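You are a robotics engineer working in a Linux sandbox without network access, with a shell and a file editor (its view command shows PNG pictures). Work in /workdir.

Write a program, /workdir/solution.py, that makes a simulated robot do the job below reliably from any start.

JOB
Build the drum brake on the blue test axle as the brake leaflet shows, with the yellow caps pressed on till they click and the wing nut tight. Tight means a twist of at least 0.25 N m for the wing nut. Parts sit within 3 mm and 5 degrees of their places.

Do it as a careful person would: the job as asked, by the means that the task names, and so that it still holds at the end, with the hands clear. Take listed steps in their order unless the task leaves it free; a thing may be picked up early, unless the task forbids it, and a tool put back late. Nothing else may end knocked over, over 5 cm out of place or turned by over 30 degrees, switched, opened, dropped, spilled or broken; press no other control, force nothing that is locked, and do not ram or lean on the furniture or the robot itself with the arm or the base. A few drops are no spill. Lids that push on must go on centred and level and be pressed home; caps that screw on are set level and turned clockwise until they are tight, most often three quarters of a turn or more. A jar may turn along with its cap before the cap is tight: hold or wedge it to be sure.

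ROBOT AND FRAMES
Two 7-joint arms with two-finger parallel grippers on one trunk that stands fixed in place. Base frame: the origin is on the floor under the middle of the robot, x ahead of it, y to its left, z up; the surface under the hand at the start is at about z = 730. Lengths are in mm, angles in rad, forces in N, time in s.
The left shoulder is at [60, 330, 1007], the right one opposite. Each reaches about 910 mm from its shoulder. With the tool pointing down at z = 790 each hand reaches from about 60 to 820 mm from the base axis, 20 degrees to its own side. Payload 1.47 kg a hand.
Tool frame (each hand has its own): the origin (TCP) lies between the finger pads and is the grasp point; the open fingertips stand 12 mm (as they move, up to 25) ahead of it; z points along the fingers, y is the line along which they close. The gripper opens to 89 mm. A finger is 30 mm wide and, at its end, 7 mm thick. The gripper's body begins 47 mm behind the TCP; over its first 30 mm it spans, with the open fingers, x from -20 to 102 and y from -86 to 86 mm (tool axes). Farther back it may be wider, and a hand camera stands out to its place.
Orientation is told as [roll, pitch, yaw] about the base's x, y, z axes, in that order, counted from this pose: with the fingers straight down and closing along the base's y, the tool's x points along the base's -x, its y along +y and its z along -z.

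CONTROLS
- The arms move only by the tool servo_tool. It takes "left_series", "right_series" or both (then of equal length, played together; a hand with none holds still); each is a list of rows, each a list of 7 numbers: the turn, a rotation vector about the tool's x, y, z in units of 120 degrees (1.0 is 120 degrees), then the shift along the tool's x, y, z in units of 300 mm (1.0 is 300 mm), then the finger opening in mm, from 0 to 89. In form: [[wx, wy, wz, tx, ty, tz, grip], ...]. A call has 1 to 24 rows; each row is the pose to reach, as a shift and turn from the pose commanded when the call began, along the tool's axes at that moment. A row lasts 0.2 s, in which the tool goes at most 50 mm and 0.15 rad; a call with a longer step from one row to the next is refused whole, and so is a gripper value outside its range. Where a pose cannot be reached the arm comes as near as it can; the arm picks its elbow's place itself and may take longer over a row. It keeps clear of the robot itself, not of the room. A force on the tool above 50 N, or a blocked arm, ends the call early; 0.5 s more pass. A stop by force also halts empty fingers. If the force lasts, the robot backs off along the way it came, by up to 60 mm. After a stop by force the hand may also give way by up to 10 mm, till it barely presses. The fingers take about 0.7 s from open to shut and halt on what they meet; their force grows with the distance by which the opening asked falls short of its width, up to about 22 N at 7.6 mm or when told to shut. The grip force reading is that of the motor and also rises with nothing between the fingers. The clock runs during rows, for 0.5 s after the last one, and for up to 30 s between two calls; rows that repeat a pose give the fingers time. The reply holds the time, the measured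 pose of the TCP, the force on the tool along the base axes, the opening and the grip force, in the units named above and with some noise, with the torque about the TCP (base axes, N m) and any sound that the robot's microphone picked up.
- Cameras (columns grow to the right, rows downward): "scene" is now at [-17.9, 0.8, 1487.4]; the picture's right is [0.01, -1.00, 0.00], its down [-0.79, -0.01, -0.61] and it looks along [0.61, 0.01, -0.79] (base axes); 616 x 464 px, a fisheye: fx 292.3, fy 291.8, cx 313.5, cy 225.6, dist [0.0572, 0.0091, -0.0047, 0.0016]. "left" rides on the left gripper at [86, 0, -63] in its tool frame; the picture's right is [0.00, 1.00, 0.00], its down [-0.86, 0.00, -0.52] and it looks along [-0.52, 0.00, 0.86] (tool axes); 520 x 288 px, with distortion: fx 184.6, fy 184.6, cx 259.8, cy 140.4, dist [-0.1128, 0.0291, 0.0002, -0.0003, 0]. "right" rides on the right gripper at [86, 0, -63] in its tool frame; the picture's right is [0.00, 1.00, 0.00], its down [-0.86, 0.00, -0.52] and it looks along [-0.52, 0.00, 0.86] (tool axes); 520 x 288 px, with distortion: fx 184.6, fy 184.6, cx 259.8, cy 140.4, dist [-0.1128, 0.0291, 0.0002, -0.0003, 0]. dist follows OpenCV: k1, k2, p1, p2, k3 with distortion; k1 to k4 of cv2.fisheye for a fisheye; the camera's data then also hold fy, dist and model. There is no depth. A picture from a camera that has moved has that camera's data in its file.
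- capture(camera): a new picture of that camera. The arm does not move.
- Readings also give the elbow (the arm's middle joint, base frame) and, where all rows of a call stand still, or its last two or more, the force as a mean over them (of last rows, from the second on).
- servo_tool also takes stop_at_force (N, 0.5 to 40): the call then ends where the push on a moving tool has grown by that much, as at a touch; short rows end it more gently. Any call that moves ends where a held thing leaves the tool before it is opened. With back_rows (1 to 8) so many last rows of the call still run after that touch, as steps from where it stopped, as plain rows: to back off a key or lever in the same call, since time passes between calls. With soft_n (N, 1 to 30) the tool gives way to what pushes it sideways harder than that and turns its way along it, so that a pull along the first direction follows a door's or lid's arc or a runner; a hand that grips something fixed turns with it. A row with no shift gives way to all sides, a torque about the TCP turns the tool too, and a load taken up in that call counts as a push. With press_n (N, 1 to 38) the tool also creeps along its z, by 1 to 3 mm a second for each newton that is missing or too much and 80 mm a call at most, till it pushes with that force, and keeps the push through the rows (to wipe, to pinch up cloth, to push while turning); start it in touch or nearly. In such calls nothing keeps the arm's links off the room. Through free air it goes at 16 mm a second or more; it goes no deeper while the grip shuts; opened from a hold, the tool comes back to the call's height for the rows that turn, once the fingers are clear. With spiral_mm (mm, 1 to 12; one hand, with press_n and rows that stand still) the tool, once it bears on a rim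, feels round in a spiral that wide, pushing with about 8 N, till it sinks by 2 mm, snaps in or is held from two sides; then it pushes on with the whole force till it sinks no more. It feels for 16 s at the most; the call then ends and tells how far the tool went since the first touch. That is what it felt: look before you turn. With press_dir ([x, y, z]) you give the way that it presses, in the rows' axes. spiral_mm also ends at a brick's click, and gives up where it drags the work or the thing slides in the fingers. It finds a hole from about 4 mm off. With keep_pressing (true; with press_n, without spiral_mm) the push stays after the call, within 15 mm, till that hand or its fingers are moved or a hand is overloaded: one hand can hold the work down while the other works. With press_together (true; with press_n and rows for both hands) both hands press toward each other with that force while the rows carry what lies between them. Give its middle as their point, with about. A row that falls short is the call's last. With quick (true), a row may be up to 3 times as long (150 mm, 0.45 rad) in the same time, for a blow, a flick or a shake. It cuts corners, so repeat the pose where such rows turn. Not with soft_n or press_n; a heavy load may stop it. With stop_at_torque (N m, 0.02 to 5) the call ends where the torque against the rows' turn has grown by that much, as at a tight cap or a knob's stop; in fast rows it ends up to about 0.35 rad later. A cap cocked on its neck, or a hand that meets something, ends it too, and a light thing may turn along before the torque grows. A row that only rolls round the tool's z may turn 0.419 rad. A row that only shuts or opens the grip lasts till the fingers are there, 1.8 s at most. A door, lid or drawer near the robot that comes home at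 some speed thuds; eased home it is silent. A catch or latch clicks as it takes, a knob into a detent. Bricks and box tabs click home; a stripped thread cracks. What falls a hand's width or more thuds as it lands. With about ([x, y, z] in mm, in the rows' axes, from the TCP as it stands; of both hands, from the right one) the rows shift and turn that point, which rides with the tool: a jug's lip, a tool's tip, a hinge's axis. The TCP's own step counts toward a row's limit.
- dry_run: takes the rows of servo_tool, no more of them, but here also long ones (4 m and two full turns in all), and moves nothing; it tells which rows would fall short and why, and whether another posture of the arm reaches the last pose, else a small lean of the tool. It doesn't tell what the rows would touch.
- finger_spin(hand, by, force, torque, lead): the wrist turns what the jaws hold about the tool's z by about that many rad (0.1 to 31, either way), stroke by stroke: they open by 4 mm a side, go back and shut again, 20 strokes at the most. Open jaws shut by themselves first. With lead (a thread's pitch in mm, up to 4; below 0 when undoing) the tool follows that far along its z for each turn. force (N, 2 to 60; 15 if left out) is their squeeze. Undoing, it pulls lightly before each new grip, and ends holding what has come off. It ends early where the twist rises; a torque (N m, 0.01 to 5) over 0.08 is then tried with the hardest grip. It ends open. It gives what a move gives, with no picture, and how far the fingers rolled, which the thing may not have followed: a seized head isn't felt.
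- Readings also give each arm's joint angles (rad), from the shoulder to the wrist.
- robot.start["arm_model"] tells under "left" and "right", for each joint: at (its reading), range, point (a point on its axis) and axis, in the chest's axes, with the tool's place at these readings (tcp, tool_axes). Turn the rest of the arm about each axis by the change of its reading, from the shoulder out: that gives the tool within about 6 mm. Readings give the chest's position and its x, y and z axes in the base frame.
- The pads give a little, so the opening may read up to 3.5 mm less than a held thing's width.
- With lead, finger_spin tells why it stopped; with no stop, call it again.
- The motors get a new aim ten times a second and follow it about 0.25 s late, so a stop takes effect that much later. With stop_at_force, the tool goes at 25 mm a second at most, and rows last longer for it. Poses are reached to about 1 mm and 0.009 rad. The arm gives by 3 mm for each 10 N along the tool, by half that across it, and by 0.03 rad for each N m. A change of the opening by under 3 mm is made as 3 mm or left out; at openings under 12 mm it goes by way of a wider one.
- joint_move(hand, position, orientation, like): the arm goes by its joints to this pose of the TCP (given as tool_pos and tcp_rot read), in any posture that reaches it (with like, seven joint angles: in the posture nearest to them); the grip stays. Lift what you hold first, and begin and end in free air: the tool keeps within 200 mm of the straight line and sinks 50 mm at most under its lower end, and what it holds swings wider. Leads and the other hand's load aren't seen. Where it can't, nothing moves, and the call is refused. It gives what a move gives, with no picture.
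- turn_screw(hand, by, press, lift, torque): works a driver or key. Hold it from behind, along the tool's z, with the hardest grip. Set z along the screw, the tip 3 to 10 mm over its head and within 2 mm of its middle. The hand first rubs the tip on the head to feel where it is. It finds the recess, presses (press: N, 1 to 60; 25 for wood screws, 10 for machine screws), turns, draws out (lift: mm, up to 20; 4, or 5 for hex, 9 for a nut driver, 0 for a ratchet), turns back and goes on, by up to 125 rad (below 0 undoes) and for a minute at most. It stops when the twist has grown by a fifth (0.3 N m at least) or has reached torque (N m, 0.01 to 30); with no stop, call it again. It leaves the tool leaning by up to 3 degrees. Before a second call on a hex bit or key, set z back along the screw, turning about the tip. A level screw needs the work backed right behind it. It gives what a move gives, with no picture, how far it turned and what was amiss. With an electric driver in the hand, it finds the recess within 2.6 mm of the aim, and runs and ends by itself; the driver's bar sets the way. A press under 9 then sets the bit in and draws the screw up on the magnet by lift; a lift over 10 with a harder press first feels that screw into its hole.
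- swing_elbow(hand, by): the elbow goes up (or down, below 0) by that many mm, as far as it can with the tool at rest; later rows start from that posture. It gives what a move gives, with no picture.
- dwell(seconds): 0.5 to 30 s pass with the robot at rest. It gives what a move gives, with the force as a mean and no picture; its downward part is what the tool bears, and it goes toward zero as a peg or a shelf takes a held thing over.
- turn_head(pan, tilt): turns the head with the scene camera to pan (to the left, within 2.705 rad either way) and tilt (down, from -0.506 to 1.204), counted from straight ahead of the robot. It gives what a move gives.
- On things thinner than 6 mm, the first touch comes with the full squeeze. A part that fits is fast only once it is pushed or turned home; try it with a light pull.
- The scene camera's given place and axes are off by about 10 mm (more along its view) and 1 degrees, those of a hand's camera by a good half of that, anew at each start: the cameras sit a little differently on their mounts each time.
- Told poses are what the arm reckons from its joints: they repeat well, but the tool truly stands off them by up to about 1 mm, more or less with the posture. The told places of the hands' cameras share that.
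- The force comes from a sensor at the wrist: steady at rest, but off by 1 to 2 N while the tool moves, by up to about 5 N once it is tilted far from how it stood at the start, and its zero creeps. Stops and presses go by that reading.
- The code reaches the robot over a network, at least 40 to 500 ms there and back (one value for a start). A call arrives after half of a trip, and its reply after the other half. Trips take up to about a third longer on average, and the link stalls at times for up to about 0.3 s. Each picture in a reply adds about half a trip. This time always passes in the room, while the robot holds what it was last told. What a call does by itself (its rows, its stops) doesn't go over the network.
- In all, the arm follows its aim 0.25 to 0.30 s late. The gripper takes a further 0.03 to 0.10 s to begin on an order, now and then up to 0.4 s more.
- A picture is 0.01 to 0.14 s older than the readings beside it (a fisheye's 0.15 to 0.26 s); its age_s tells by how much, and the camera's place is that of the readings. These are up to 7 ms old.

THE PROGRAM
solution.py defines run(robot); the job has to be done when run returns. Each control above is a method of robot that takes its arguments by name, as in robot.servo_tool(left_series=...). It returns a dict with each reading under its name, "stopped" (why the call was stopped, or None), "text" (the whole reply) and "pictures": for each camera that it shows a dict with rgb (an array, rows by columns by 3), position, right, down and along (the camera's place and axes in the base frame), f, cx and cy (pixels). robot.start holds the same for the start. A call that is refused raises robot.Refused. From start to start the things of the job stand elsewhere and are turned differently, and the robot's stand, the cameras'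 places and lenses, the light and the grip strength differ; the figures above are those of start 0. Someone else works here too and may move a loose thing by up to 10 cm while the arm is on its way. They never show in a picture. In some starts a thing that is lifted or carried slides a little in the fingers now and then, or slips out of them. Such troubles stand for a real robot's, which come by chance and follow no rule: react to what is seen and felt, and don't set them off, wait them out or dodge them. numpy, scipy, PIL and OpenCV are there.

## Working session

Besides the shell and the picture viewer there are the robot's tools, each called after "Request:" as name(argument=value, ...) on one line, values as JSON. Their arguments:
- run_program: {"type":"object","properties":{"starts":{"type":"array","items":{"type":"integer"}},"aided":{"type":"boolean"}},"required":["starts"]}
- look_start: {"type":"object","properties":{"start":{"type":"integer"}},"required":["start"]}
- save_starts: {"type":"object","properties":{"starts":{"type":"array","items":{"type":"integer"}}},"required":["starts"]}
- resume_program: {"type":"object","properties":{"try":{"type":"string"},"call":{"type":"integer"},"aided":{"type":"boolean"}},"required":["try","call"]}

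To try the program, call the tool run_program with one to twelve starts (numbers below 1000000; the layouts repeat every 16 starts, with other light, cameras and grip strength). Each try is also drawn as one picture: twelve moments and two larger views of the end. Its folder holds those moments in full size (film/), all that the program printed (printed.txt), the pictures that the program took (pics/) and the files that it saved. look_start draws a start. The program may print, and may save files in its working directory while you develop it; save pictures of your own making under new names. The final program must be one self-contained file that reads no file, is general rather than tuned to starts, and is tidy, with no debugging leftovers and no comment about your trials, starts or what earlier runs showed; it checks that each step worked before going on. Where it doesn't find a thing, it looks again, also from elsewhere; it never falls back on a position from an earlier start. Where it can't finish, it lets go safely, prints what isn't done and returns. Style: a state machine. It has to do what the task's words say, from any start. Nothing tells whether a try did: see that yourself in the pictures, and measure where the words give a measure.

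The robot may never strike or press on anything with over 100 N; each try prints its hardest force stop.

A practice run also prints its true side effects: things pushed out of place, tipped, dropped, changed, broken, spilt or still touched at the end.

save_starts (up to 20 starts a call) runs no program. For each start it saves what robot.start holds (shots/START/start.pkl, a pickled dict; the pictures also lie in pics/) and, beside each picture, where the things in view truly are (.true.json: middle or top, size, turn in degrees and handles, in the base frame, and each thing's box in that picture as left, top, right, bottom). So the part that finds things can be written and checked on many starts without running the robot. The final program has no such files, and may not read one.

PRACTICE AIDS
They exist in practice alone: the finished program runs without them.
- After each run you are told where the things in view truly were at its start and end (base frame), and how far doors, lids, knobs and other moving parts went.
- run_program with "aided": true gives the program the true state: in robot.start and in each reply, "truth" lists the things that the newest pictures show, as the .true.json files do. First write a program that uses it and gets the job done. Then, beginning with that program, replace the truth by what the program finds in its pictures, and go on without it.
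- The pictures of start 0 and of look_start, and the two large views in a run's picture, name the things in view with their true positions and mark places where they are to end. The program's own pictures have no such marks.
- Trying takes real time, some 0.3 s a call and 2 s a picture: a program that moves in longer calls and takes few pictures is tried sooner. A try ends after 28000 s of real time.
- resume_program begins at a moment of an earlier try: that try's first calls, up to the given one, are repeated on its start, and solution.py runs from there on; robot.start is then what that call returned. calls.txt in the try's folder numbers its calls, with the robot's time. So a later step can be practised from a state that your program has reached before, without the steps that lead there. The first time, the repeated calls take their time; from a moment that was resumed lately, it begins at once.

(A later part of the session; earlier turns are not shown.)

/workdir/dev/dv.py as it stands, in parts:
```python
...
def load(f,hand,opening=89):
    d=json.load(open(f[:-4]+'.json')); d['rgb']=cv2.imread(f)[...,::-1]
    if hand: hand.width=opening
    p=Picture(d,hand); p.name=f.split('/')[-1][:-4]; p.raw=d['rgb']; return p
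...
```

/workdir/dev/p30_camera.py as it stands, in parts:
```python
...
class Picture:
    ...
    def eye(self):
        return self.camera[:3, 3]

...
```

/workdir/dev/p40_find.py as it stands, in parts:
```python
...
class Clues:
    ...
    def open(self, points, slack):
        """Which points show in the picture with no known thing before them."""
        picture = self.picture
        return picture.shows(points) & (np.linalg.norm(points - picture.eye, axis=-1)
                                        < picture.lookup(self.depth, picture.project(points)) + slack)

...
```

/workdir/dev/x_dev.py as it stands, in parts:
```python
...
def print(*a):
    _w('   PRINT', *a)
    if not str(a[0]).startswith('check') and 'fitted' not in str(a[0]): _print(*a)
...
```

```bash
cd /workdir/runs && awk '{printf "%s %s q: %5.2f %5.2f %5.2f %5.2f %5.2f %5.2f %5.2f  el %4.0f %4.0f %4.0f  tool %4.0f %4.0f %4.0f rot %5.2f %5.2f %5.2f\n",$1,$2,$3,$4,$5,$6,$7,$8,$9,$10,$11,$12,$13,$14,$15,$16,$17,$18}' 034_start297/joints.txt | sed -n '1,110p'; grep -n "joint_move" 034_start297/trace.txt | head
```

```text
2 left q:  0.72 -1.12 -0.68  2.48 -0.60  1.67 -1.61  el -104  517 1171  tool  300  430 1020 rot -0.00  0.00  1.22
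4 right q:  0.15 -0.85 -0.39  2.52 -0.29  1.45 -1.99  el -123 -378 1237  tool  299 -430 1020 rot  0.00  0.00 -1.22
8 left q:  1.31  0.53 -0.94  1.89  0.35  0.75 -2.60  el  146  172 1244  tool  592   89  888 rot  0.00 -0.26  0.29
11 left q:  0.96  0.73 -0.85  1.58  0.68  1.15 -2.05  el  219  171 1202  tool  623  125  858 rot -0.00  0.09  1.17
14 left q:  1.03  0.44 -0.91  2.09  1.18  0.84 -1.84  el  175  220 1259  tool  583  163  854 rot  0.00  0.52  1.95
17 left q:  1.44  0.69 -1.16  1.98  0.87  0.85 -0.57  el  135  136 1220  tool  570  111  850 rot -0.00  0.17  2.74
20 left q:  1.09  0.92 -1.15  1.44  0.96  1.46  0.68  el  217  134 1167  tool  611   96  880 rot -0.00 -0.17 -2.32
23 left q:  1.10  1.23 -1.28  1.05  0.89  1.60  1.98  el  233  102 1089  tool  623   47  850 rot  0.00  0.27 -1.28
26 left q:  2.64  0.85 -2.01  2.71  0.91  0.72 -0.09  el  -96  189 1218  tool  393  156  900 rot  0.00  0.37 -3.14
29 left q:  2.58  0.82 -2.34  2.88  0.85  0.68 -0.47  el  -80  197 1233  tool  392  296  900 rot -0.00  0.37  3.14
32 left q:  2.35  0.62 -2.62  2.84  0.74  0.62 -0.86  el  -16  216 1271  tool  393  425  900 rot -0.00  0.37  3.14
35 left q:  2.06  0.00 -2.26  2.38  0.18  0.41 -0.36  el  111  340 1300  tool  553  425  901 rot -0.00  0.37  3.14
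38 left q:  2.08  0.07 -2.00  2.42  0.07  0.39  0.03  el  103  309 1301  tool  553  295  900 rot -0.00  0.37  3.14
41 left q:  2.41 -0.17 -2.04  2.26 -0.57  0.52  0.80  el  145  343 1292  tool  553  155  900 rot -0.00  0.37  3.14
44 left q:  2.81 -0.73 -2.32  1.54 -0.85  0.84  0.77  el  283  367 1201  tool  722  155  900 rot -0.00  0.37  3.14
47 left q:  2.50 -0.67 -2.28  1.67 -0.78  0.74  0.53  el  251  423 1216  tool  723  295  901 rot -0.00  0.37  3.14
50 left q:  2.28 -0.71 -2.25  1.64 -0.72  0.73  0.27  el  231  468 1208  tool  723  425  901 rot -0.00  0.37  3.14
53 left q:  2.62 -1.04 -2.33  1.00 -0.76  0.98  0.18  el  314  432 1124  tool  823  415  900 rot -0.00  0.37  3.14
56 left q:  0.79 -1.18 -0.69  2.47 -0.64  1.71 -1.55  el  -96  534 1157  tool  300  430 1020 rot -0.00 -0.00  1.22
58 right q:  0.66  0.96  0.02  0.91 -0.08  1.22 -2.24  el  274 -164 1131  tool  627   97  862 rot  0.00 -0.08 -0.21
61 right q:  0.69  0.92 -0.11  0.92  0.08  1.30 -1.28  el  268 -165 1142  tool  616   83  880 rot  0.00 -0.01 -1.26
64 right q:  0.94  0.65 -0.35  1.55  0.30  0.81 -0.18  el  203 -165 1209  tool  577   74  851 rot -0.01  0.17 -2.48
67 right q:  1.55  0.75 -0.84  1.76  0.15  0.55  0.94  el  104 -105 1197  tool  539  109  855 rot  0.00  0.52  3.02
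70 right q:  1.01  1.08 -0.65  0.83  0.49  1.36  1.47  el  235 -111 1107  tool  590  126  858 rot  0.00  0.09  2.23
73 right q:  1.09  0.82 -0.75  1.33  0.81  1.09  1.98  el  204 -135 1180  tool  607   82  889 rot  0.00 -0.26  1.36
76 right q:  1.91 -0.03 -1.02  2.34 -0.53  0.64  1.29  el   96 -296 1301  tool  393   14  901 rot  0.00  0.37  3.14
79 right q:  1.60 -0.58 -0.95  2.63 -1.01  0.84  1.37  el  107 -463 1269  tool  392 -126  901 rot  0.00  0.36 -3.14
82 right q:  1.20 -0.96 -0.94  2.81 -1.15  0.98  1.07  el   19 -553 1199  tool  392 -256  901 rot  0.00  0.36 -3.14
85 right q:  1.77 -0.67 -1.51  2.30 -1.14  0.81  0.95  el  147 -496 1238  tool  552 -256  901 rot  0.00  0.36 -3.14
88 right q:  2.25 -0.60 -1.69  2.15 -1.10  0.85  1.18  el  207 -430 1246  tool  552 -126  901 rot  0.00  0.36 -3.14
91 right q:  2.82 -0.71 -1.93  1.84 -1.13  1.02  1.35  el  269 -347 1218  tool  552   14  900 rot  0.00  0.36 -3.14
95 right q:  2.95 -1.12 -1.97  1.19 -1.13  1.08  0.38  el  336 -334 1117  tool  730  -15  900 rot  0.00  0.36 -2.62
98 right q:  2.72 -0.94 -2.02  1.47 -1.16  1.04  0.91  el  307 -389 1162  tool  723 -126  901 rot -0.00  0.37  3.14
101 right q:  2.40 -0.88 -1.97  1.63 -1.11  0.94  0.74  el  269 -456 1177  tool  722 -256  900 rot -0.00  0.37  3.14
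104 right q:  2.78 -1.14 -2.07  0.99 -1.11  1.11  0.52  el  335 -385 1107  tool  822 -246  900 rot -0.00  0.37  3.14
107 right q:  1.05 -1.39 -0.73  2.44 -0.77  1.92 -1.34  el  -48 -592 1098  tool  299 -430 1020 rot  0.00  0.00 -1.23
109 left q:  2.83 -0.72 -2.23  1.72 -0.71  1.07 -1.06  el  280  357 1205  tool  587  103  834 rot  0.01 -0.06  1.22
112 left q:  2.85 -0.68 -2.24  1.77 -0.57  1.03  1.00  el  273  351 1214  tool  558   79  835 rot -0.00 -0.05 -2.97
115 left q:  2.48 -0.56 -2.40  2.36 -1.24 -0.14  0.32  el  231  418 1234  tool  532  140  800 rot  0.00  0.63  2.27
118 left q:  2.65 -0.94 -2.02  1.65 -0.91  1.16 -0.82  el  302  406 1163  tool  613  134  822 rot  0.00 -0.00  1.45
121 left q:  2.46 -0.79 -1.86  1.88 -0.84  1.16 -0.77  el  261  429 1203  tool  558  140  865 rot  0.00 -0.00  1.46
124 left q:  2.69 -0.87 -1.94  1.68 -0.86  1.22 -0.72  el  294  388 1182  tool  579   82  865 rot  0.00 -0.00  1.46
128 left q:  2.73 -0.85 -1.94  1.64 -0.83  1.24 -0.73  el  293  378 1186  tool  578   69  878 rot  0.00 -0.00  1.45
129 left q:  2.73 -0.85 -1.94  1.65 -0.83  1.24 -0.73  el  293  378 1186  tool  578   69  878 rot  0.00 -0.00  1.45
130 left q:  2.78 -1.00 -2.08  1.70 -0.99  1.08 -0.66  el  319  378 1145  tool  578   69  774 rot  0.00 -0.00  1.45
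131 left q:  2.79 -1.00 -2.08  1.70 -0.99  1.08 -0.65  el  321  378 1143  tool  578   69  770 rot  0.00 -0.00  1.45
132 left q:  2.79 -1.00 -2.08  1.70 -0.99  1.08 -0.65  el  321  378 1143  tool  578   70  770 rot  0.00 -0.00  1.45
133 left q:  2.79 -1.01 -2.09  1.70 -1.00  1.07 -0.65  el  322  378 1140  tool  578   69  763 rot  0.00 -0.00  1.45
134 left q:  2.79 -1.01 -2.09  1.70 -1.00  1.07 -0.65  el  322  378 1140  tool  578   69  763 rot  0.00 -0.00  1.45
135 left q:  2.80 -0.99 -2.10  1.70 -0.98  1.06 -0.66  el  320  376 1144  tool  578   70  766 rot  0.00 -0.00  1.45
137 left q:  2.57 -0.96 -2.18  1.67 -0.91  1.02 -0.46  el  300  434 1150  tool  639  227  765 rot -0.00 -0.00  1.97
139 left q:  2.57 -0.96 -2.18  1.67 -0.91  1.02 -0.46  el  300  434 1150  tool  639  227  765 rot -0.00 -0.00  1.97
140 left q:  2.57 -0.97 -2.19  1.67 -0.92  1.02 -0.46  el  301  434 1147  tool  639  227  760 rot -0.00 -0.00  1.97
141 left q:  2.57 -0.98 -2.19  1.66 -0.93  1.01 -0.46  el  303  434 1145  tool  640  227  756 rot -0.00 -0.00  1.97
142 left q:  2.57 -0.98 -2.19  1.66 -0.93  1.01 -0.46  el  303  434 1145  tool  640  227  756 rot -0.00 -0.00  1.97
143 left q:  2.57 -0.98 -2.19  1.66 -0.93  1.01 -0.46  el  302  434 1145  tool  640  227  756 rot -0.00 -0.00  1.97
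144 left q:  2.57 -0.97 -2.18  1.66 -0.92  1.02 -0.46  el  301  434 1147  tool  640  227  760 rot -0.00 -0.00  1.97
145 left q:  2.56 -0.95 -2.15  1.67 -0.90  1.05 -0.47  el  296  435 1155  tool  639  227  778 rot -0.00 -0.00  1.97
147 left q:  0.89 -1.25 -0.72  2.46 -0.69  1.78 -1.47  el  -81  559 1136  tool  300  430 1020 rot -0.00  0.00  1.22
149 left q:  1.79 -0.74 -1.59  2.17 -0.90  1.15 -1.25  el  155  512 1222  tool  519  323  876 rot -0.00 -0.05  1.22
152 left q:  1.91 -0.33 -1.83  2.19 -0.38  0.96  0.49  el  144  415 1280  tool  511  316  876 rot  0.00 -0.05 -2.97
155 left q:  2.13 -0.14 -2.09  2.24 -0.12  0.80  2.38  el  134  363 1293  tool  522  312  876 rot -0.00 -0.05 -0.87
158 left q:  2.49 -0.74 -1.92  1.81 -0.76  1.16  0.45  el  258  418 1211  tool  574  148  880 rot  0.00 -0.00  2.75
161 left q:  2.61 -0.74 -1.92  1.81 -0.76  1.16  0.56  el  267  395 1211  tool  551   91  880 rot  0.00 -0.00  2.75
164 left q:  2.77 -0.91 -2.05  1.53 -0.83  1.23  0.47  el  306  375 1169  tool  620   96  855 rot  0.00  0.00  2.75
168 left q:  1.59 -0.63 -1.60  2.31 -0.79  0.98  0.05  el  115  504 1242  tool  486  367  852 rot  0.00  0.00  2.70
171 left q:  1.57 -0.59 -1.48  2.41 -0.75  0.94  0.17  el  113  488 1254  tool  459  309  852 rot  0.00  0.00  2.70
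174 left q:  1.99 -0.66 -1.86  2.16 -0.81  0.95  0.17  el  183  484 1230  tool  531  310  826 rot  0.00  0.00  2.70
178 left q:  1.97 -0.68 -1.92  2.22 -0.88  0.87  0.17  el  181  493 1224  tool  518  328  796 rot -0.00  0.00  2.70
179 left q:  1.97 -0.68 -1.92  2.22 -0.88  0.87  0.17  el  181  493 1224  tool  518  328  796 rot -0.00  0.00  2.70
180 left q:  2.03 -0.72 -2.00  2.22 -0.95  0.83  0.22  el  195  497 1213  tool  518  328  768 rot -0.00  0.00  2.70
181 left q:  2.03 -0.72 -2.00  2.22 -0.95  0.83  0.22  el  195  497 1213  tool  518  328  768 rot -0.00  0.00  2.70
182 left q:  2.03 -0.72 -2.00  2.22 -0.95  0.83  0.22  el  195  497 1213  tool  518  327  768 rot -0.00  0.00  2.70
183 left q:  2.03 -0.72 -2.01  2.22 -0.95  0.83  0.22  el  197  497 1212  tool  519  327  767 rot -0.00  0.00  2.70
184 left q:  2.03 -0.72 -2.00  2.22 -0.95  0.83  0.22  el  195  497 1213  tool  518  328  768 rot -0.00  0.00  2.70
185 left q:  2.04 -0.73 -2.02  2.22 -0.96  0.82  0.23  el  199  498 1210  tool  518  328  762 rot -0.00  0.00  2.70
186 left q:  2.04 -0.73 -2.02  2.22 -0.96  0.82  0.23  el  198  498 1210  tool  518  328  762 rot -0.00  0.00  2.70
188 left q:  2.74 -0.85 -2.02  1.56 -0.79  1.25  0.46  el  294  378 1184  tool  610  100  878 rot -0.00 -0.00  2.75
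190 left q:  2.74 -0.85 -2.03  1.57 -0.80  1.23  0.47  el  296  379 1182  tool  610  101  871 rot -0.00 -0.00  2.75
191 left q:  2.74 -0.86 -2.04  1.58 -0.81  1.22  0.47  el  298  379 1180  tool  611  101  865 rot -0.00 -0.00  2.75
192 left q:  2.77 -0.93 -2.11  1.61 -0.87  1.12  0.50  el  310  378 1162  tool  611  100  810 rot -0.00 -0.00  2.75
193 left q:  2.77 -0.93 -2.12  1.62 -0.87  1.11  0.50  el  311  378 1159  tool  610  101  803 rot -0.00 -0.00  2.75
194 left q:  2.78 -0.95 -2.13  1.62 -0.89  1.10  0.51  el  314  378 1155  tool  610  100  795 rot -0.00 -0.00  2.75
195 left q:  2.78 -0.95 -2.13  1.62 -0.89  1.10  0.51  el  314  378 1155  tool  610  100  793 rot -0.00 -0.00  2.75
196 left q:  2.78 -0.95 -2.13  1.62 -0.89  1.10  0.51  el  314  378 1154  tool  610  100  793 rot -0.00 -0.00  2.75
197 left q:  2.78 -0.95 -2.13  1.62 -0.89  1.10  0.51  el  313  378 1156  tool  611  100  797 rot -0.00 -0.00  2.75
198 left q:  2.74 -0.85 -2.02  1.57 -0.80  1.24  0.46  el  295  378 1183  tool  610  100  876 rot -0.00 -0.00  2.75
200 left q:  1.12 -1.44 -0.73  2.43 -0.80  1.97 -1.30  el  -34  602 1084  tool  300  430 1020 rot -0.00 -0.00  1.22
202 left q:  2.71 -0.99 -1.78  1.49 -1.02  1.47 -0.96  el  310  389 1157  tool  613   96  906 rot -0.00 -0.05  1.22
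205 left q:  2.78 -0.83 -2.02  1.48 -0.71  1.34  0.99  el  294  367 1188  tool  604   89  906 rot  0.00 -0.05 -2.97
208 left q:  1.94 -0.87 -1.92  2.37 -1.51  0.10  0.32  el  192  531 1183  tool  547  166  860 rot  0.00  0.78  2.27
211 left q:  0.99 -1.34 -0.73  2.44 -0.74  1.86 -1.39  el  -61  581 1112  tool  300  431 1020 rot -0.00  0.00  1.22
213 right q:  2.90 -1.25 -1.94  1.06 -1.49  1.38 -1.64  el  348 -350 1080  tool  774 -176  836 rot  0.01 -0.37 -0.71
216 right q:  2.78 -1.24 -1.91  1.16 -1.21  1.35  0.90  el  342 -383 1086  tool  732 -168  826 rot  0.00  0.11  2.96
219 right q:  2.31 -1.44 -1.73  1.55 -1.35  0.95 -0.20  el  296 -509 1037  tool  731 -223  807 rot  0.00  0.46 -2.28
225 right q:  2.96 -1.03 -1.78  1.67 -1.24  1.31  1.41  el  322 -326 1148  tool  519   68  869 rot  0.00  0.20  3.14
231 right q:  2.96 -1.03 -1.78  1.67 -1.24  1.31  1.41  el  322 -327 1148  tool  519   68  869 rot  0.00  0.20  3.14
232 right q:  2.96 -1.02 -1.77  1.66 -1.22  1.32  1.40  el  320 -327 1152  tool  519   68  878 rot  0.00  0.20  3.14
234 right q:  1.51 -1.74 -0.62  2.37 -0.90  2.32 -1.00  el   71 -627  999  tool  299 -430 1020 rot  0.00 -0.00 -1.23
236 right q:  2.87 -1.53 -1.47  1.07 -1.96  1.65 -1.68  el  356 -359 1025  tool  774 -177  836 rot  0.01 -0.37 -0.71
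239 right q:  2.80 -1.72 -1.15  1.16 -1.98  1.81  0.89  el  352 -382  984  tool  732 -168  825 rot -0.00  0.11  2.96
242 right q:  2.31 -1.73 -1.45  1.55 -1.66  1.23 -0.18  el  294 -510  966  tool  731 -224  806 rot  0.00  0.47 -2.28
253 right q:  2.31 -1.73 -1.45  1.55 -1.66  1.23 -0.18  el  294 -510  966  tool  731 -224  806 rot  0.00  0.47 -2.28
254 right q:  2.31 -1.72 -1.44  1.55 -1.65  1.24 -0.17  el  294 -510  971  tool  730 -223  816 rot  0.00  0.46 -2.28
256 right q:  1.37 -1.64 -0.68  2.39 -0.88  2.19 -1.10  el   32 -626 1028  tool  300 -430 1020 rot -0.00  0.00 -1.23
258 right q:  2.87 -1.45 -1.61  1.05 -1.81  1.57 -1.67  el  354 -357 1042  tool  774 -177  836 rot -0.00 -0.37 -0.70
261 right q:  2.76 -1.58 -1.38  1.15 -1.75  1.67  0.93  el  351 -392 1014  tool  732 -168  825 rot -0.00  0.11  2.96
264 right q:  2.31 -1.74 -1.45  1.55 -1.66  1.23 -0.18  el  294 -509  964  tool  731 -223  805 rot  0.00  0.47 -2.27
266 right q:  2.31 -1.74 -1.45  1.55 -1.66  1.23 -0.18  el  294 -509  964  tool  731 -223  806 rot  0.00  0.47 -2.27
267 right q:  2.31 -1.72 -1.44  1.55 -1.65  1.24 -0.18  el  294 -510  969  tool  731 -223  816 rot  0.00  0.47 -2.27
```

```bash
cd /workdir/dev && cat > kin.py <<'EOF'
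import pickle, numpy as np
from scipy.spatial.transform import Rotation as Ro
M = pickle.load(open('/workdir/shots/0/start.pkl','rb'))['arm_model']
DOWN=np.diag([-1.,1,-1])
def fk(side,q):
    m=M[side]; T=np.eye(4); J=[]; pts=[]
    for a,p,d in zip(m['axis'],m['point'],np.array(q)-m['at']):
        a=np.array(a)/np.linalg.norm(a); p=np.array(p)
        J.append((T[:3,:3]@a, T[:3,:3]@p+T[:3,3]))
        R=Ro.from_rotvec(a*d).as_matrix(); X=np.eye(4); X[:3,:3]=R; X[:3,3]=p-R@p; T=T@X
    t=np.eye(4); t[:3,:3]=Ro.from_matrix(np.array(m['tool_axes']).T).as_matrix(); t[:3,3]=m['tcp']; t=T@t
    Jm=np.array([np.r_[np.cross(a,t[:3,3]-p),a] for a,p in J]).T
    t[2,3]+=1007
    return t,Jm,J[3][1]+[0,0,1007]
def swivel(side,T,E):
    s=1 if side=='left' else -1
    S=np.array([60,330*s,1007.]); ax=T[:3,3]-247*T[:3,2]-S; ax/=np.linalg.norm(ax)
    out=np.cross([0,0,1],ax)*s; out/=np.linalg.norm(out); up=np.cross(ax,out)*s
    return np.degrees(np.arctan2((E-S)@out,(E-S)@up))
def servo(side,q,G,n=60):
    q=np.array(q,float); T0=fk(side,q)[0]; w=Ro.from_matrix(G[:3,:3]@T0[:3,:3].T).as_rotvec()
    for k in list(range(1,n+1))+[n]*3:
        T,J,_=fk(side,q); p=T0[:3,3]+(G[:3,3]-T0[:3,3])*k/n; R=Ro.from_rotvec(w*k/n).as_matrix()@T0[:3,:3]
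        e=np.r_[p-T[:3,3],Ro.from_matrix(R@T[:3,:3].T).as_rotvec()]
        q+=np.linalg.pinv(J)@e
    return q
def P(p,rpy):
    T=np.eye(4); T[:3,3]=p; T[:3,:3]=Ro.from_euler('xyz',rpy).as_matrix()@DOWN; return T
if __name__=='__main__':
    import sys
    np.set_printoptions(precision=2,suppress=True,linewidth=200)
    rows=[l.split() for l in open('/workdir/runs/%s/joints.txt'%sys.argv[1])]
    prev={}
    for r in rows[:int(sys.argv[2])]:
        side=r[1]; v=np.array(r[2:],float); q=v[:7]; T=P(v[10:13],v[13:16])
        if side in prev and np.linalg.norm(prev[side][1][:3,3]-T[:3,3])>40:
            print(r[0],side,q,'sw %.0f'%swivel(side,T,v[7:10]),'fkerr %.1f'%np.linalg.norm(fk(side,q)[0][:3,3]-T[:3,3]),'model diff',servo(side,prev[side][0],T)-q)
        prev[side]=q,T
EOF
timeout 200 python3 kin.py 034_start297 125
```

```text
8 left [ 1.31  0.53 -0.94  1.89  0.35  0.75 -2.6 ] sw -26 fkerr 0.4 model diff [ 0.06  0.05 -0.08 -0.01  0.09  0.02 -0.06]
11 left [ 0.96  0.73 -0.85  1.58  0.68  1.15 -2.05] sw -33 fkerr 0.4 model diff [ 0.01  0.01 -0.02 -0.    0.02  0.01 -0.01]
14 left [ 1.03  0.44 -0.91  2.09  1.18  0.84 -1.84] sw -22 fkerr 0.4 model diff [-0.02 -0.01  0.02 -0.   -0.01 -0.01  0.  ]
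17 left [ 1.44  0.69 -1.16  1.98  0.87  0.85 -0.57] sw -39 fkerr 0.5 model diff [-0. -0.  0.  0. -0. -0.  0.]
20 left [ 1.09  0.92 -1.15  1.44  0.96  1.46  0.68] sw -49 fkerr 0.3 model diff [ 0.    0.   -0.01  0.    0.    0.   -0.  ]
23 left [ 1.1   1.23 -1.28  1.05  0.89  1.6   1.98] sw -65 fkerr 1.0 model diff [ 0.    0.01 -0.02 -0.    0.02  0.01 -0.  ]
26 left [ 2.64  0.85 -2.01  2.71  0.91  0.72 -0.09] sw -44 fkerr 0.3 model diff [ 0.04 -0.06 -0.03  0.01 -0.07 -0.05  0.05]
29 left [ 2.58  0.82 -2.34  2.88  0.85  0.68 -0.47] sw -31 fkerr 0.8 model diff [-0.  0.  0.  0.  0.  0. -0.]
32 left [ 2.35  0.62 -2.62  2.84  0.74  0.62 -0.86] sw -15 fkerr 0.5 model diff [-0. -0.  0. -0.  0.  0.  0.]
35 left [ 2.06  0.   -2.26  2.38  0.18  0.41 -0.36] sw -0 fkerr 1.1 model diff [ 0.03 -0.   -0.03 -0.   -0.    0.    0.  ]
38 left [ 2.08  0.07 -2.    2.42  0.07  0.39  0.03] sw -4 fkerr 0.5 model diff [ 0.08 -0.01 -0.08 -0.   -0.03  0.    0.02]
41 left [ 2.41 -0.17 -2.04  2.26 -0.57  0.52  0.8 ] sw 10 fkerr 0.2 model diff [-0.04 -0.02  0.04 -0.   -0.03  0.01  0.02]
44 left [ 2.81 -0.73 -2.32  1.54 -0.85  0.84  0.77] sw 34 fkerr 0.7 model diff [ 0.01  0.01 -0.01  0.    0.01 -0.01 -0.01]
47 left [ 2.5  -0.67 -2.28  1.67 -0.78  0.74  0.53] sw 32 fkerr 0.9 model diff [-0.01 -0.01  0.01 -0.   -0.01  0.01  0.  ]
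50 left [ 2.28 -0.71 -2.25  1.64 -0.72  0.73  0.27] sw 35 fkerr 0.8 model diff [ 0. -0. -0. -0.  0.  0. -0.]
53 left [ 2.62 -1.04 -2.33  1.   -0.76  0.98  0.18] sw 46 fkerr 0.8 model diff [ 0.01  0.01 -0.02 -0.    0.02 -0.01 -0.01]
56 left [ 0.79 -1.18 -0.69  2.47 -0.64  1.71 -1.55] sw 58 fkerr 0.3 model diff [ 0.03 -0.02 -0.01 -0.   -0.02  0.02  0.02]
58 right [ 0.66  0.96  0.02  0.91 -0.08  1.22 -2.24] sw 1 fkerr 0.7 model diff [ 0.02 -0.   -0.03  0.    0.03 -0.   -0.01]
64 right [ 0.94  0.65 -0.35  1.55  0.3   0.81 -0.18] sw -14 fkerr 0.8 model diff [-0.02 -0.    0.03 -0.   -0.02 -0.    0.01]
67 right [ 1.55  0.75 -0.84  1.76  0.15  0.55  0.94] sw -32 fkerr 0.3 model diff [-0.  0. -0. -0.  0.  0. -0.]
70 right [ 1.01  1.08 -0.65  0.83  0.49  1.36  1.47] sw -35 fkerr 0.3 model diff [ 0.    0.01 -0.02 -0.    0.02  0.01 -0.  ]
73 right [ 1.09  0.82 -0.75  1.33  0.81  1.09  1.98] sw -33 fkerr 0.3 model diff [-0.01 -0.01  0.02  0.   -0.02 -0.01  0.01]
76 right [ 1.91 -0.03 -1.02  2.34 -0.53  0.64  1.29] sw 2 fkerr 0.2 model diff [-0.  0.  0. -0. -0.  0.  0.]
79 right [ 1.6  -0.58 -0.95  2.63 -1.01  0.84  1.37] sw 27 fkerr 0.7 model diff [-0.04  0.03  0.03  0.    0.03 -0.03 -0.02]
82 right [ 1.2  -0.96 -0.94  2.81 -1.15  0.98  1.07] sw 43 fkerr 0.5 model diff [ 0.  0. -0. -0.  0.  0. -0.]
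85 right [ 1.77 -0.67 -1.51  2.3  -1.14  0.81  0.95] sw 41 fkerr 1.1 model diff [ 0.   -0.01  0.   -0.   -0.    0.    0.  ]
88 right [ 2.25 -0.6  -1.69  2.15 -1.1   0.85  1.18] sw 37 fkerr 0.6 model diff [ 0.   -0.    0.   -0.   -0.    0.01  0.  ]
91 right [ 2.82 -0.71 -1.93  1.84 -1.13  1.02  1.35] sw 41 fkerr 0.7 model diff [-0.   -0.01  0.   -0.   -0.    0.01  0.  ]
95 right [ 2.95 -1.12 -1.97  1.19 -1.13  1.08  0.38] sw 63 fkerr 0.9 model diff [ 0.    0.01 -0.01  0.    0.01 -0.01 -0.  ]
98 right [ 2.72 -0.94 -2.02  1.47 -1.16  1.04  0.91] sw 52 fkerr 0.4 model diff [ 0.    0.   -0.01 -0.    0.01 -0.   -0.  ]
101 right [ 2.4  -0.88 -1.97  1.63 -1.11  0.94  0.74] sw 50 fkerr 1.2 model diff [-0.01 -0.01  0.01 -0.   -0.01  0.01  0.01]
104 right [ 2.78 -1.14 -2.07  0.99 -1.11  1.11  0.52] sw 60 fkerr 0.7 model diff [ 0.    0.   -0.01 -0.    0.01 -0.   -0.  ]
107 right [ 1.05 -1.39 -0.73  2.44 -0.77  1.92 -1.34] sw 77 fkerr 0.2 model diff [ 0. -0.  0. -0. -0.  0.  0.]
109 left [ 2.83 -0.72 -2.23  1.72 -0.71  1.07 -1.06] sw 34 fkerr 0.9 model diff [ 0.01  0.   -0.01  0.    0.01 -0.   -0.  ]
115 left [ 2.48 -0.56 -2.4   2.36 -1.24 -0.14  0.32] sw 28 fkerr 0.2 model diff [-0.01 -0.01  0.01 -0.02 -0.12  0.01  0.1 ]
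118 left [ 2.65 -0.94 -2.02  1.65 -0.91  1.16 -0.82] sw 49 fkerr 0.7 model diff [-0. -0.  0. -0. -0.  0.  0.]
121 left [ 2.46 -0.79 -1.86  1.88 -0.84  1.16 -0.77] sw 45 fkerr 0.8 model diff [ 0.01  0.01 -0.01  0.    0.01 -0.01 -0.01]
124 left [ 2.69 -0.87 -1.94  1.68 -0.86  1.22 -0.72] sw 48 fkerr 0.4 model diff [ 0.  0. -0. -0.  0. -0. -0.]
130 left [ 2.78 -1.   -2.08  1.7  -0.99  1.08 -0.66] sw 50 fkerr 1.3 model diff [ 0.01  0.01 -0.01  0.    0.01 -0.01 -0.01]
137 left [ 2.57 -0.96 -2.18  1.67 -0.91  1.02 -0.46] sw 46 fkerr 1.0 model diff [ 0.    0.   -0.01  0.    0.01 -0.   -0.  ]
147 left [ 0.89 -1.25 -0.72  2.46 -0.69  1.78 -1.47] sw 66 fkerr 0.4 model diff [-0.02  0.01  0.    0.    0.01 -0.01 -0.01]
149 left [ 1.79 -0.74 -1.59  2.17 -0.9   1.15 -1.25] sw 45 fkerr 0.8 model diff [ 0.   -0.04  0.02 -0.   -0.04  0.03  0.02]
158 left [ 2.49 -0.74 -1.92  1.81 -0.76  1.16  0.45] sw 42 fkerr 0.5 model diff [-0.01 -0.02  0.01 -0.   -0.02  0.01  0.01]
161 left [ 2.61 -0.74 -1.92  1.81 -0.76  1.16  0.56] sw 42 fkerr 0.5 model diff [ 0.  0. -0. -0.  0. -0. -0.]
164 left [ 2.77 -0.91 -2.05  1.53 -0.83  1.23  0.47] sw 47 fkerr 0.5 model diff [ 0.    0.01 -0.01  0.    0.01 -0.01 -0.  ]
168 left [ 1.59 -0.63 -1.6   2.31 -0.79  0.98  0.05] sw 38 fkerr 0.4 model diff [-0.   -0.03  0.01 -0.   -0.03  0.02  0.02]
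171 left [ 1.57 -0.59 -1.48  2.41 -0.75  0.94  0.17] sw 35 fkerr 0.4 model diff [ 0.   -0.01 -0.   -0.   -0.01  0.01  0.01]
174 left [ 1.99 -0.66 -1.86  2.16 -0.81  0.95  0.17] sw 38 fkerr 0.5 model diff [-0. -0.  0.  0. -0.  0.  0.]
188 left [ 2.74 -0.85 -2.02  1.56 -0.79  1.25  0.46] sw 45 fkerr 0.8 model diff [ 0.01  0.01 -0.01 -0.    0.01 -0.   -0.01]
192 left [ 2.77 -0.93 -2.11  1.61 -0.87  1.12  0.5 ] sw 46 fkerr 0.8 model diff [-0.01 -0.01  0.01 -0.   -0.01  0.01  0.01]
198 left [ 2.74 -0.85 -2.02  1.57 -0.8   1.24  0.46] sw 45 fkerr 1.1 model diff [ 0.01  0.01 -0.01 -0.    0.01 -0.   -0.  ]
200 left [ 1.12 -1.44 -0.73  2.43 -0.8   1.97 -1.3 ] sw 82 fkerr 0.1 model diff [-0.  0. -0.  0.  0. -0. -0.]
202 left [ 2.71 -0.99 -1.78  1.49 -1.02  1.47 -0.96] sw 58 fkerr 0.8 model diff [-0.   -0.02  0.02 -0.   -0.02  0.01  0.01]
208 left [ 1.94 -0.87 -1.92  2.37 -1.51  0.1   0.32] sw 52 fkerr 0.5 model diff [-0.01 -0.03  0.02 -0.   -0.02  0.03  0.  ]
211 left [ 0.99 -1.34 -0.73  2.44 -0.74  1.86 -1.39] sw 73 fkerr 0.3 model diff [-0.  0. -0.  0. -0. -0. -0.]
213 right [ 2.9  -1.25 -1.94  1.06 -1.49  1.38 -1.64] sw 66 fkerr 0.7 model diff [-0.   -0.01  0.03 -0.   -0.02  0.01  0.  ]
216 right [ 2.78 -1.24 -1.91  1.16 -1.21  1.35  0.9 ] sw 66 fkerr 0.3 model diff [-0.   -0.01  0.01 -0.   -0.01  0.01  0.  ]
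219 right [ 2.31 -1.44 -1.73  1.55 -1.35  0.95 -0.2 ] sw 83 fkerr 0.8 model diff [ 0.    0.02 -0.02  0.    0.02 -0.02 -0.  ]
225 right [ 2.96 -1.03 -1.78  1.67 -1.24  1.31  1.41] sw 60 fkerr 0.4 model diff [-0.01 -0.02  0.02 -0.   -0.02  0.02  0.  ]
234 right [ 1.51 -1.74 -0.62  2.37 -0.9   2.32 -1.  ] sw 109 fkerr 0.3 model diff [-0.05  0.03 -0.02  0.01  0.01 -0.04 -0.04]
236 right [ 2.87 -1.53 -1.47  1.07 -1.96  1.65 -1.68] sw 93 fkerr 0.6 model diff [-0.   -0.01  0.02  0.   -0.02  0.01 -0.  ]
239 right [ 2.8  -1.72 -1.15  1.16 -1.98  1.81  0.89] sw 112 fkerr 1.2 model diff [-0.01  0.03 -0.04 -0.    0.04 -0.02  0.01]
242 right [ 2.31 -1.73 -1.45  1.55 -1.66  1.23 -0.18] sw 104 fkerr 0.5 model diff [ 0.06 -0.24  0.25  0.01 -0.24  0.23 -0.04]
256 right [ 1.37 -1.64 -0.68  2.39 -0.88  2.19 -1.1 ] sw 99 fkerr 0.3 model diff [-0.01  0.01 -0.    0.    0.   -0.01 -0.01]
258 right [ 2.87 -1.45 -1.61  1.05 -1.81  1.57 -1.67] sw 84 fkerr 0.7 model diff [ 0.   -0.02  0.03 -0.   -0.03  0.02 -0.  ]
261 right [ 2.76 -1.58 -1.38  1.15 -1.75  1.67  0.93] sw 98 fkerr 1.0 model diff [-0.    0.02 -0.03  0.    0.03 -0.02  0.  ]
264 right [ 2.31 -1.74 -1.45  1.55 -1.66  1.23 -0.18] sw 105 fkerr 0.5 model diff [ 0.01 -0.07  0.07  0.   -0.07  0.07 -0.01]
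269 right [ 1.37 -1.64 -0.68  2.39 -0.88  2.19 -1.1 ] sw 100 fkerr 0.5 model diff [-0.01  0.01 -0.    0.    0.   -0.01 -0.01]
271 right [ 2.87 -1.46 -1.58  1.06 -1.84  1.58 -1.66] sw 85 fkerr 0.2 model diff [-0.   -0.01  0.01  0.   -0.01  0.01  0.  ]
274 right [ 2.77 -1.6  -1.35  1.14 -1.77  1.7   0.92] sw 99 fkerr 0.5 model diff [-0.    0.01 -0.02 -0.    0.02 -0.01  0.  ]
277 right [ 2.31 -1.74 -1.44  1.55 -1.66  1.24 -0.18] sw 105 fkerr 0.8 model diff [ 0.01 -0.09  0.09  0.   -0.09  0.08 -0.01]
284 right [ 1.38 -1.65 -0.67  2.39 -0.88  2.2  -1.09] sw 100 fkerr 0.2 model diff [-0.01  0.01 -0.    0.    0.   -0.01 -0.01]
286 right [ 2.87 -1.45 -1.6   1.06 -1.83  1.57 -1.66] sw 85 fkerr 0.6 model diff [-0.   -0.02  0.03  0.   -0.04  0.02 -0.  ]
289 right [ 2.77 -1.59 -1.37  1.14 -1.75  1.68  0.93] sw 98 fkerr 1.2 model diff [-0.    0.01 -0.02 -0.    0.02 -0.01  0.  ]
292 right [ 2.31 -1.75 -1.43  1.54 -1.67  1.24 -0.18] sw 106 fkerr 0.8 model diff [ 0.01 -0.07  0.07  0.   -0.07  0.07 -0.01]
295 right [ 2.62 -1.66 -1.39  1.75 -1.49  1.4  -0.35] sw 101 fkerr 0.8 model diff [-0. -0.  0. -0. -0.  0.  0.]
298 right [ 2.74 -1.62 -1.39  1.48 -1.45  1.4  -0.5 ] sw 101 fkerr 0.5 model diff [ 0.   -0.01  0.02 -0.   -0.02  0.01  0.  ]
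301 right [ 2.87 -1.61 -1.38  1.45 -1.49  1.4  -0.39] sw 101 fkerr 0.4 model diff [-0.    0.01 -0.02  0.    0.02 -0.02 -0.  ]
305 right [ 2.27 -1.68 -1.51  1.73 -1.76  1.26  0.23] sw 100 fkerr 0.7 model diff [ 0.   -0.    0.   -0.   -0.    0.01 -0.  ]
308 right [ 2.28 -1.68 -1.5   1.6  -1.72  1.25  0.11] sw 100 fkerr 0.8 model diff [ 0.   -0.01  0.01  0.   -0.01  0.01 -0.  ]
```

```bash
cd /workdir/dev && cat > t21.py <<'EOF'
from kin import *
from scipy.optimize import least_squares
np.set_printoptions(precision=2,suppress=True,linewidth=200)
def ik(side,G,psi,q0):
    def f(q):
        T,J,E=fk(side,q); return np.r_[T[:3,3]-G[:3,3],300*Ro.from_matrix(T[:3,:3]@G[:3,:3].T).as_rotvec(),swivel(side,T,E)-psi]
    r=least_squares(f,q0); return r.x,np.abs(r.fun).max()
rng=np.random.default_rng(0)
goals=[]
while len(goals)<60:
    p=np.r_[rng.uniform(250,780),rng.uniform(-150,480),rng.uniform(780,900)]
    b=np.arctan2(p[1]-330,p[0]-60); tau=np.radians(rng.uniform(25,335)); G=P(p,(0,rng.choice([0,0,.37,-.2,.6]),b+tau))
    arm=p-247*G[:3,2]-[60,330,1007]
    if 230<np.linalg.norm(arm)<660: goals.append((G,b+tau))
def route(q,G0,y0,G,y1):
    n=max(1,int(abs(y1-y0)/1.5)+1)
    R1=Ro.from_euler('z',-y1).as_matrix()@G[:3,:3]@DOWN; w=Ro.from_matrix(R1).as_rotvec()
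    for k in range(1,n+1):
        X=np.eye(4); X[:3,3]=G0[:3,3]+(G[:3,3]-G0[:3,3])*k/n; X[:3,:3]=Ro.from_euler('z',y0+(y1-y0)*k/n).as_matrix()@Ro.from_rotvec(w*k/n).as_matrix()@DOWN
        q=servo('left',q,X,30//n)
    return q
for home,yaw,psi in (((300,430,1020),70,40),((300,430,1020),70,70),((430,460,1020),70,40),((430,460,1020),120,40),((480,300,1000),120,30),((480,300,1000),170,30),((480,300,1000),170,20)):
    H=P(home,(0,0,np.radians(yaw))); q,e=ik('left',H,psi,[-1.5,0.8,1.5,2.2,-0.6,1.5,-1])
    out=[]
    for G,y in goals:
        q1=route(q,H,np.radians(yaw),G,y); T,J,E=fk('left',q1); out.append(np.r_[q1,swivel('left',T,E)])
    out=np.array(out)
    print(home,yaw,psi,q,'%.2f'%e,fk('left',q)[2]); print('   min',out.min(0),'\n   max',out.max(0),'\n   psi',np.percentile(out[:,7],[5,25,50,75,95]))
EOF
timeout 500 python3 t21.py
```

```text
(300, 430, 1020) 70 40 [-2.66  0.98  2.56  2.5  -0.47  1.55 -1.77] 0.00 [-120.61  458.1  1205.92]
   min [ -4.58  -0.9    1.5    1.29  -0.68  -0.13  -2.89 -47.98] 
   max [-1.8   0.95  5.31  3.06  1.17  1.76  2.39 38.9 ] 
   psi [-35.83 -23.93  -9.1    0.37  21.15]
(300, 430, 1020) 70 70 [-2.19  1.3   2.41  2.45 -0.73  1.83 -1.42] 0.00 [ -68.66  572.45 1122.15]
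   min [ -6.46  -0.83  -0.15   1.27  -1.64   0.38  -2.04 -40.82] 
   max [ 0.44  1.46  7.17  3.07  0.87  1.71  2.77 83.71] 
   psi [-29.94   1.55  29.28  52.49  70.35]
(430, 460, 1020) 70 40 [-2.17  0.69  2.13  2.15 -0.58  1.43 -1.75] 0.00 [   4.75  490.99 1251.19]
   min [ -3.34  -1.23   0.17   1.29  -0.92  -0.13  -2.17 -65.17] 
   max [ 0.03  0.99  4.19  3.07  1.03  1.55  2.81 51.44] 
   psi [-46.78 -17.44   3.63  29.36  46.21]
(430, 460, 1020) 120 40 [-2.17  0.69  2.13  2.15 -0.58  1.43 -0.88] 0.00 [   4.78  490.99 1251.2 ]
   min [ -2.93  -1.19   0.46   1.28  -1.05  -0.13  -2.08 -61.64] 
   max [-0.06  1.21  3.62  3.07  0.95  1.61  2.74 68.27] 
   psi [-38.96  -5.33  20.75  39.01  55.41]
(480, 300, 1000) 120 30 [-1.75  0.5   2.02  2.12 -0.47  1.29 -0.58] 0.00 [  84.79  458.26 1274.46]
   min [ -2.63  -0.9    0.47   1.28  -1.08  -0.12  -2.08 -49.08] 
   max [ 0.03  1.26  3.24  3.07  1.16  1.62  2.68 71.33] 
   psi [-29.73   2.43  25.42  41.52  57.07]
(480, 300, 1000) 170 30 [-1.75  0.5   2.02  2.12 -0.47  1.29  0.29] 0.00 [  84.79  458.26 1274.46]
   min [ -2.42  -0.67   0.58   1.27  -1.45   0.03  -2.04 -34.3 ] 
   max [-0.03  1.48  2.96  3.06  0.8   1.75  2.87 84.32] 
   psi [-15.03  13.1   31.4   49.76  69.74]
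(480, 300, 1000) 170 20 [-1.95  0.36  2.15  2.13 -0.32  1.23  0.16] 0.00 [  72.59  418.02 1291.07]
   min [ -2.75  -1.06   0.92   1.29  -1.03  -0.12  -2.86 -48.71] 
   max [-0.64  1.33  3.1   3.07  1.21  1.65  2.7  75.22] 
   psi [-40.56 -26.98   0.42  29.31  58.06]
```

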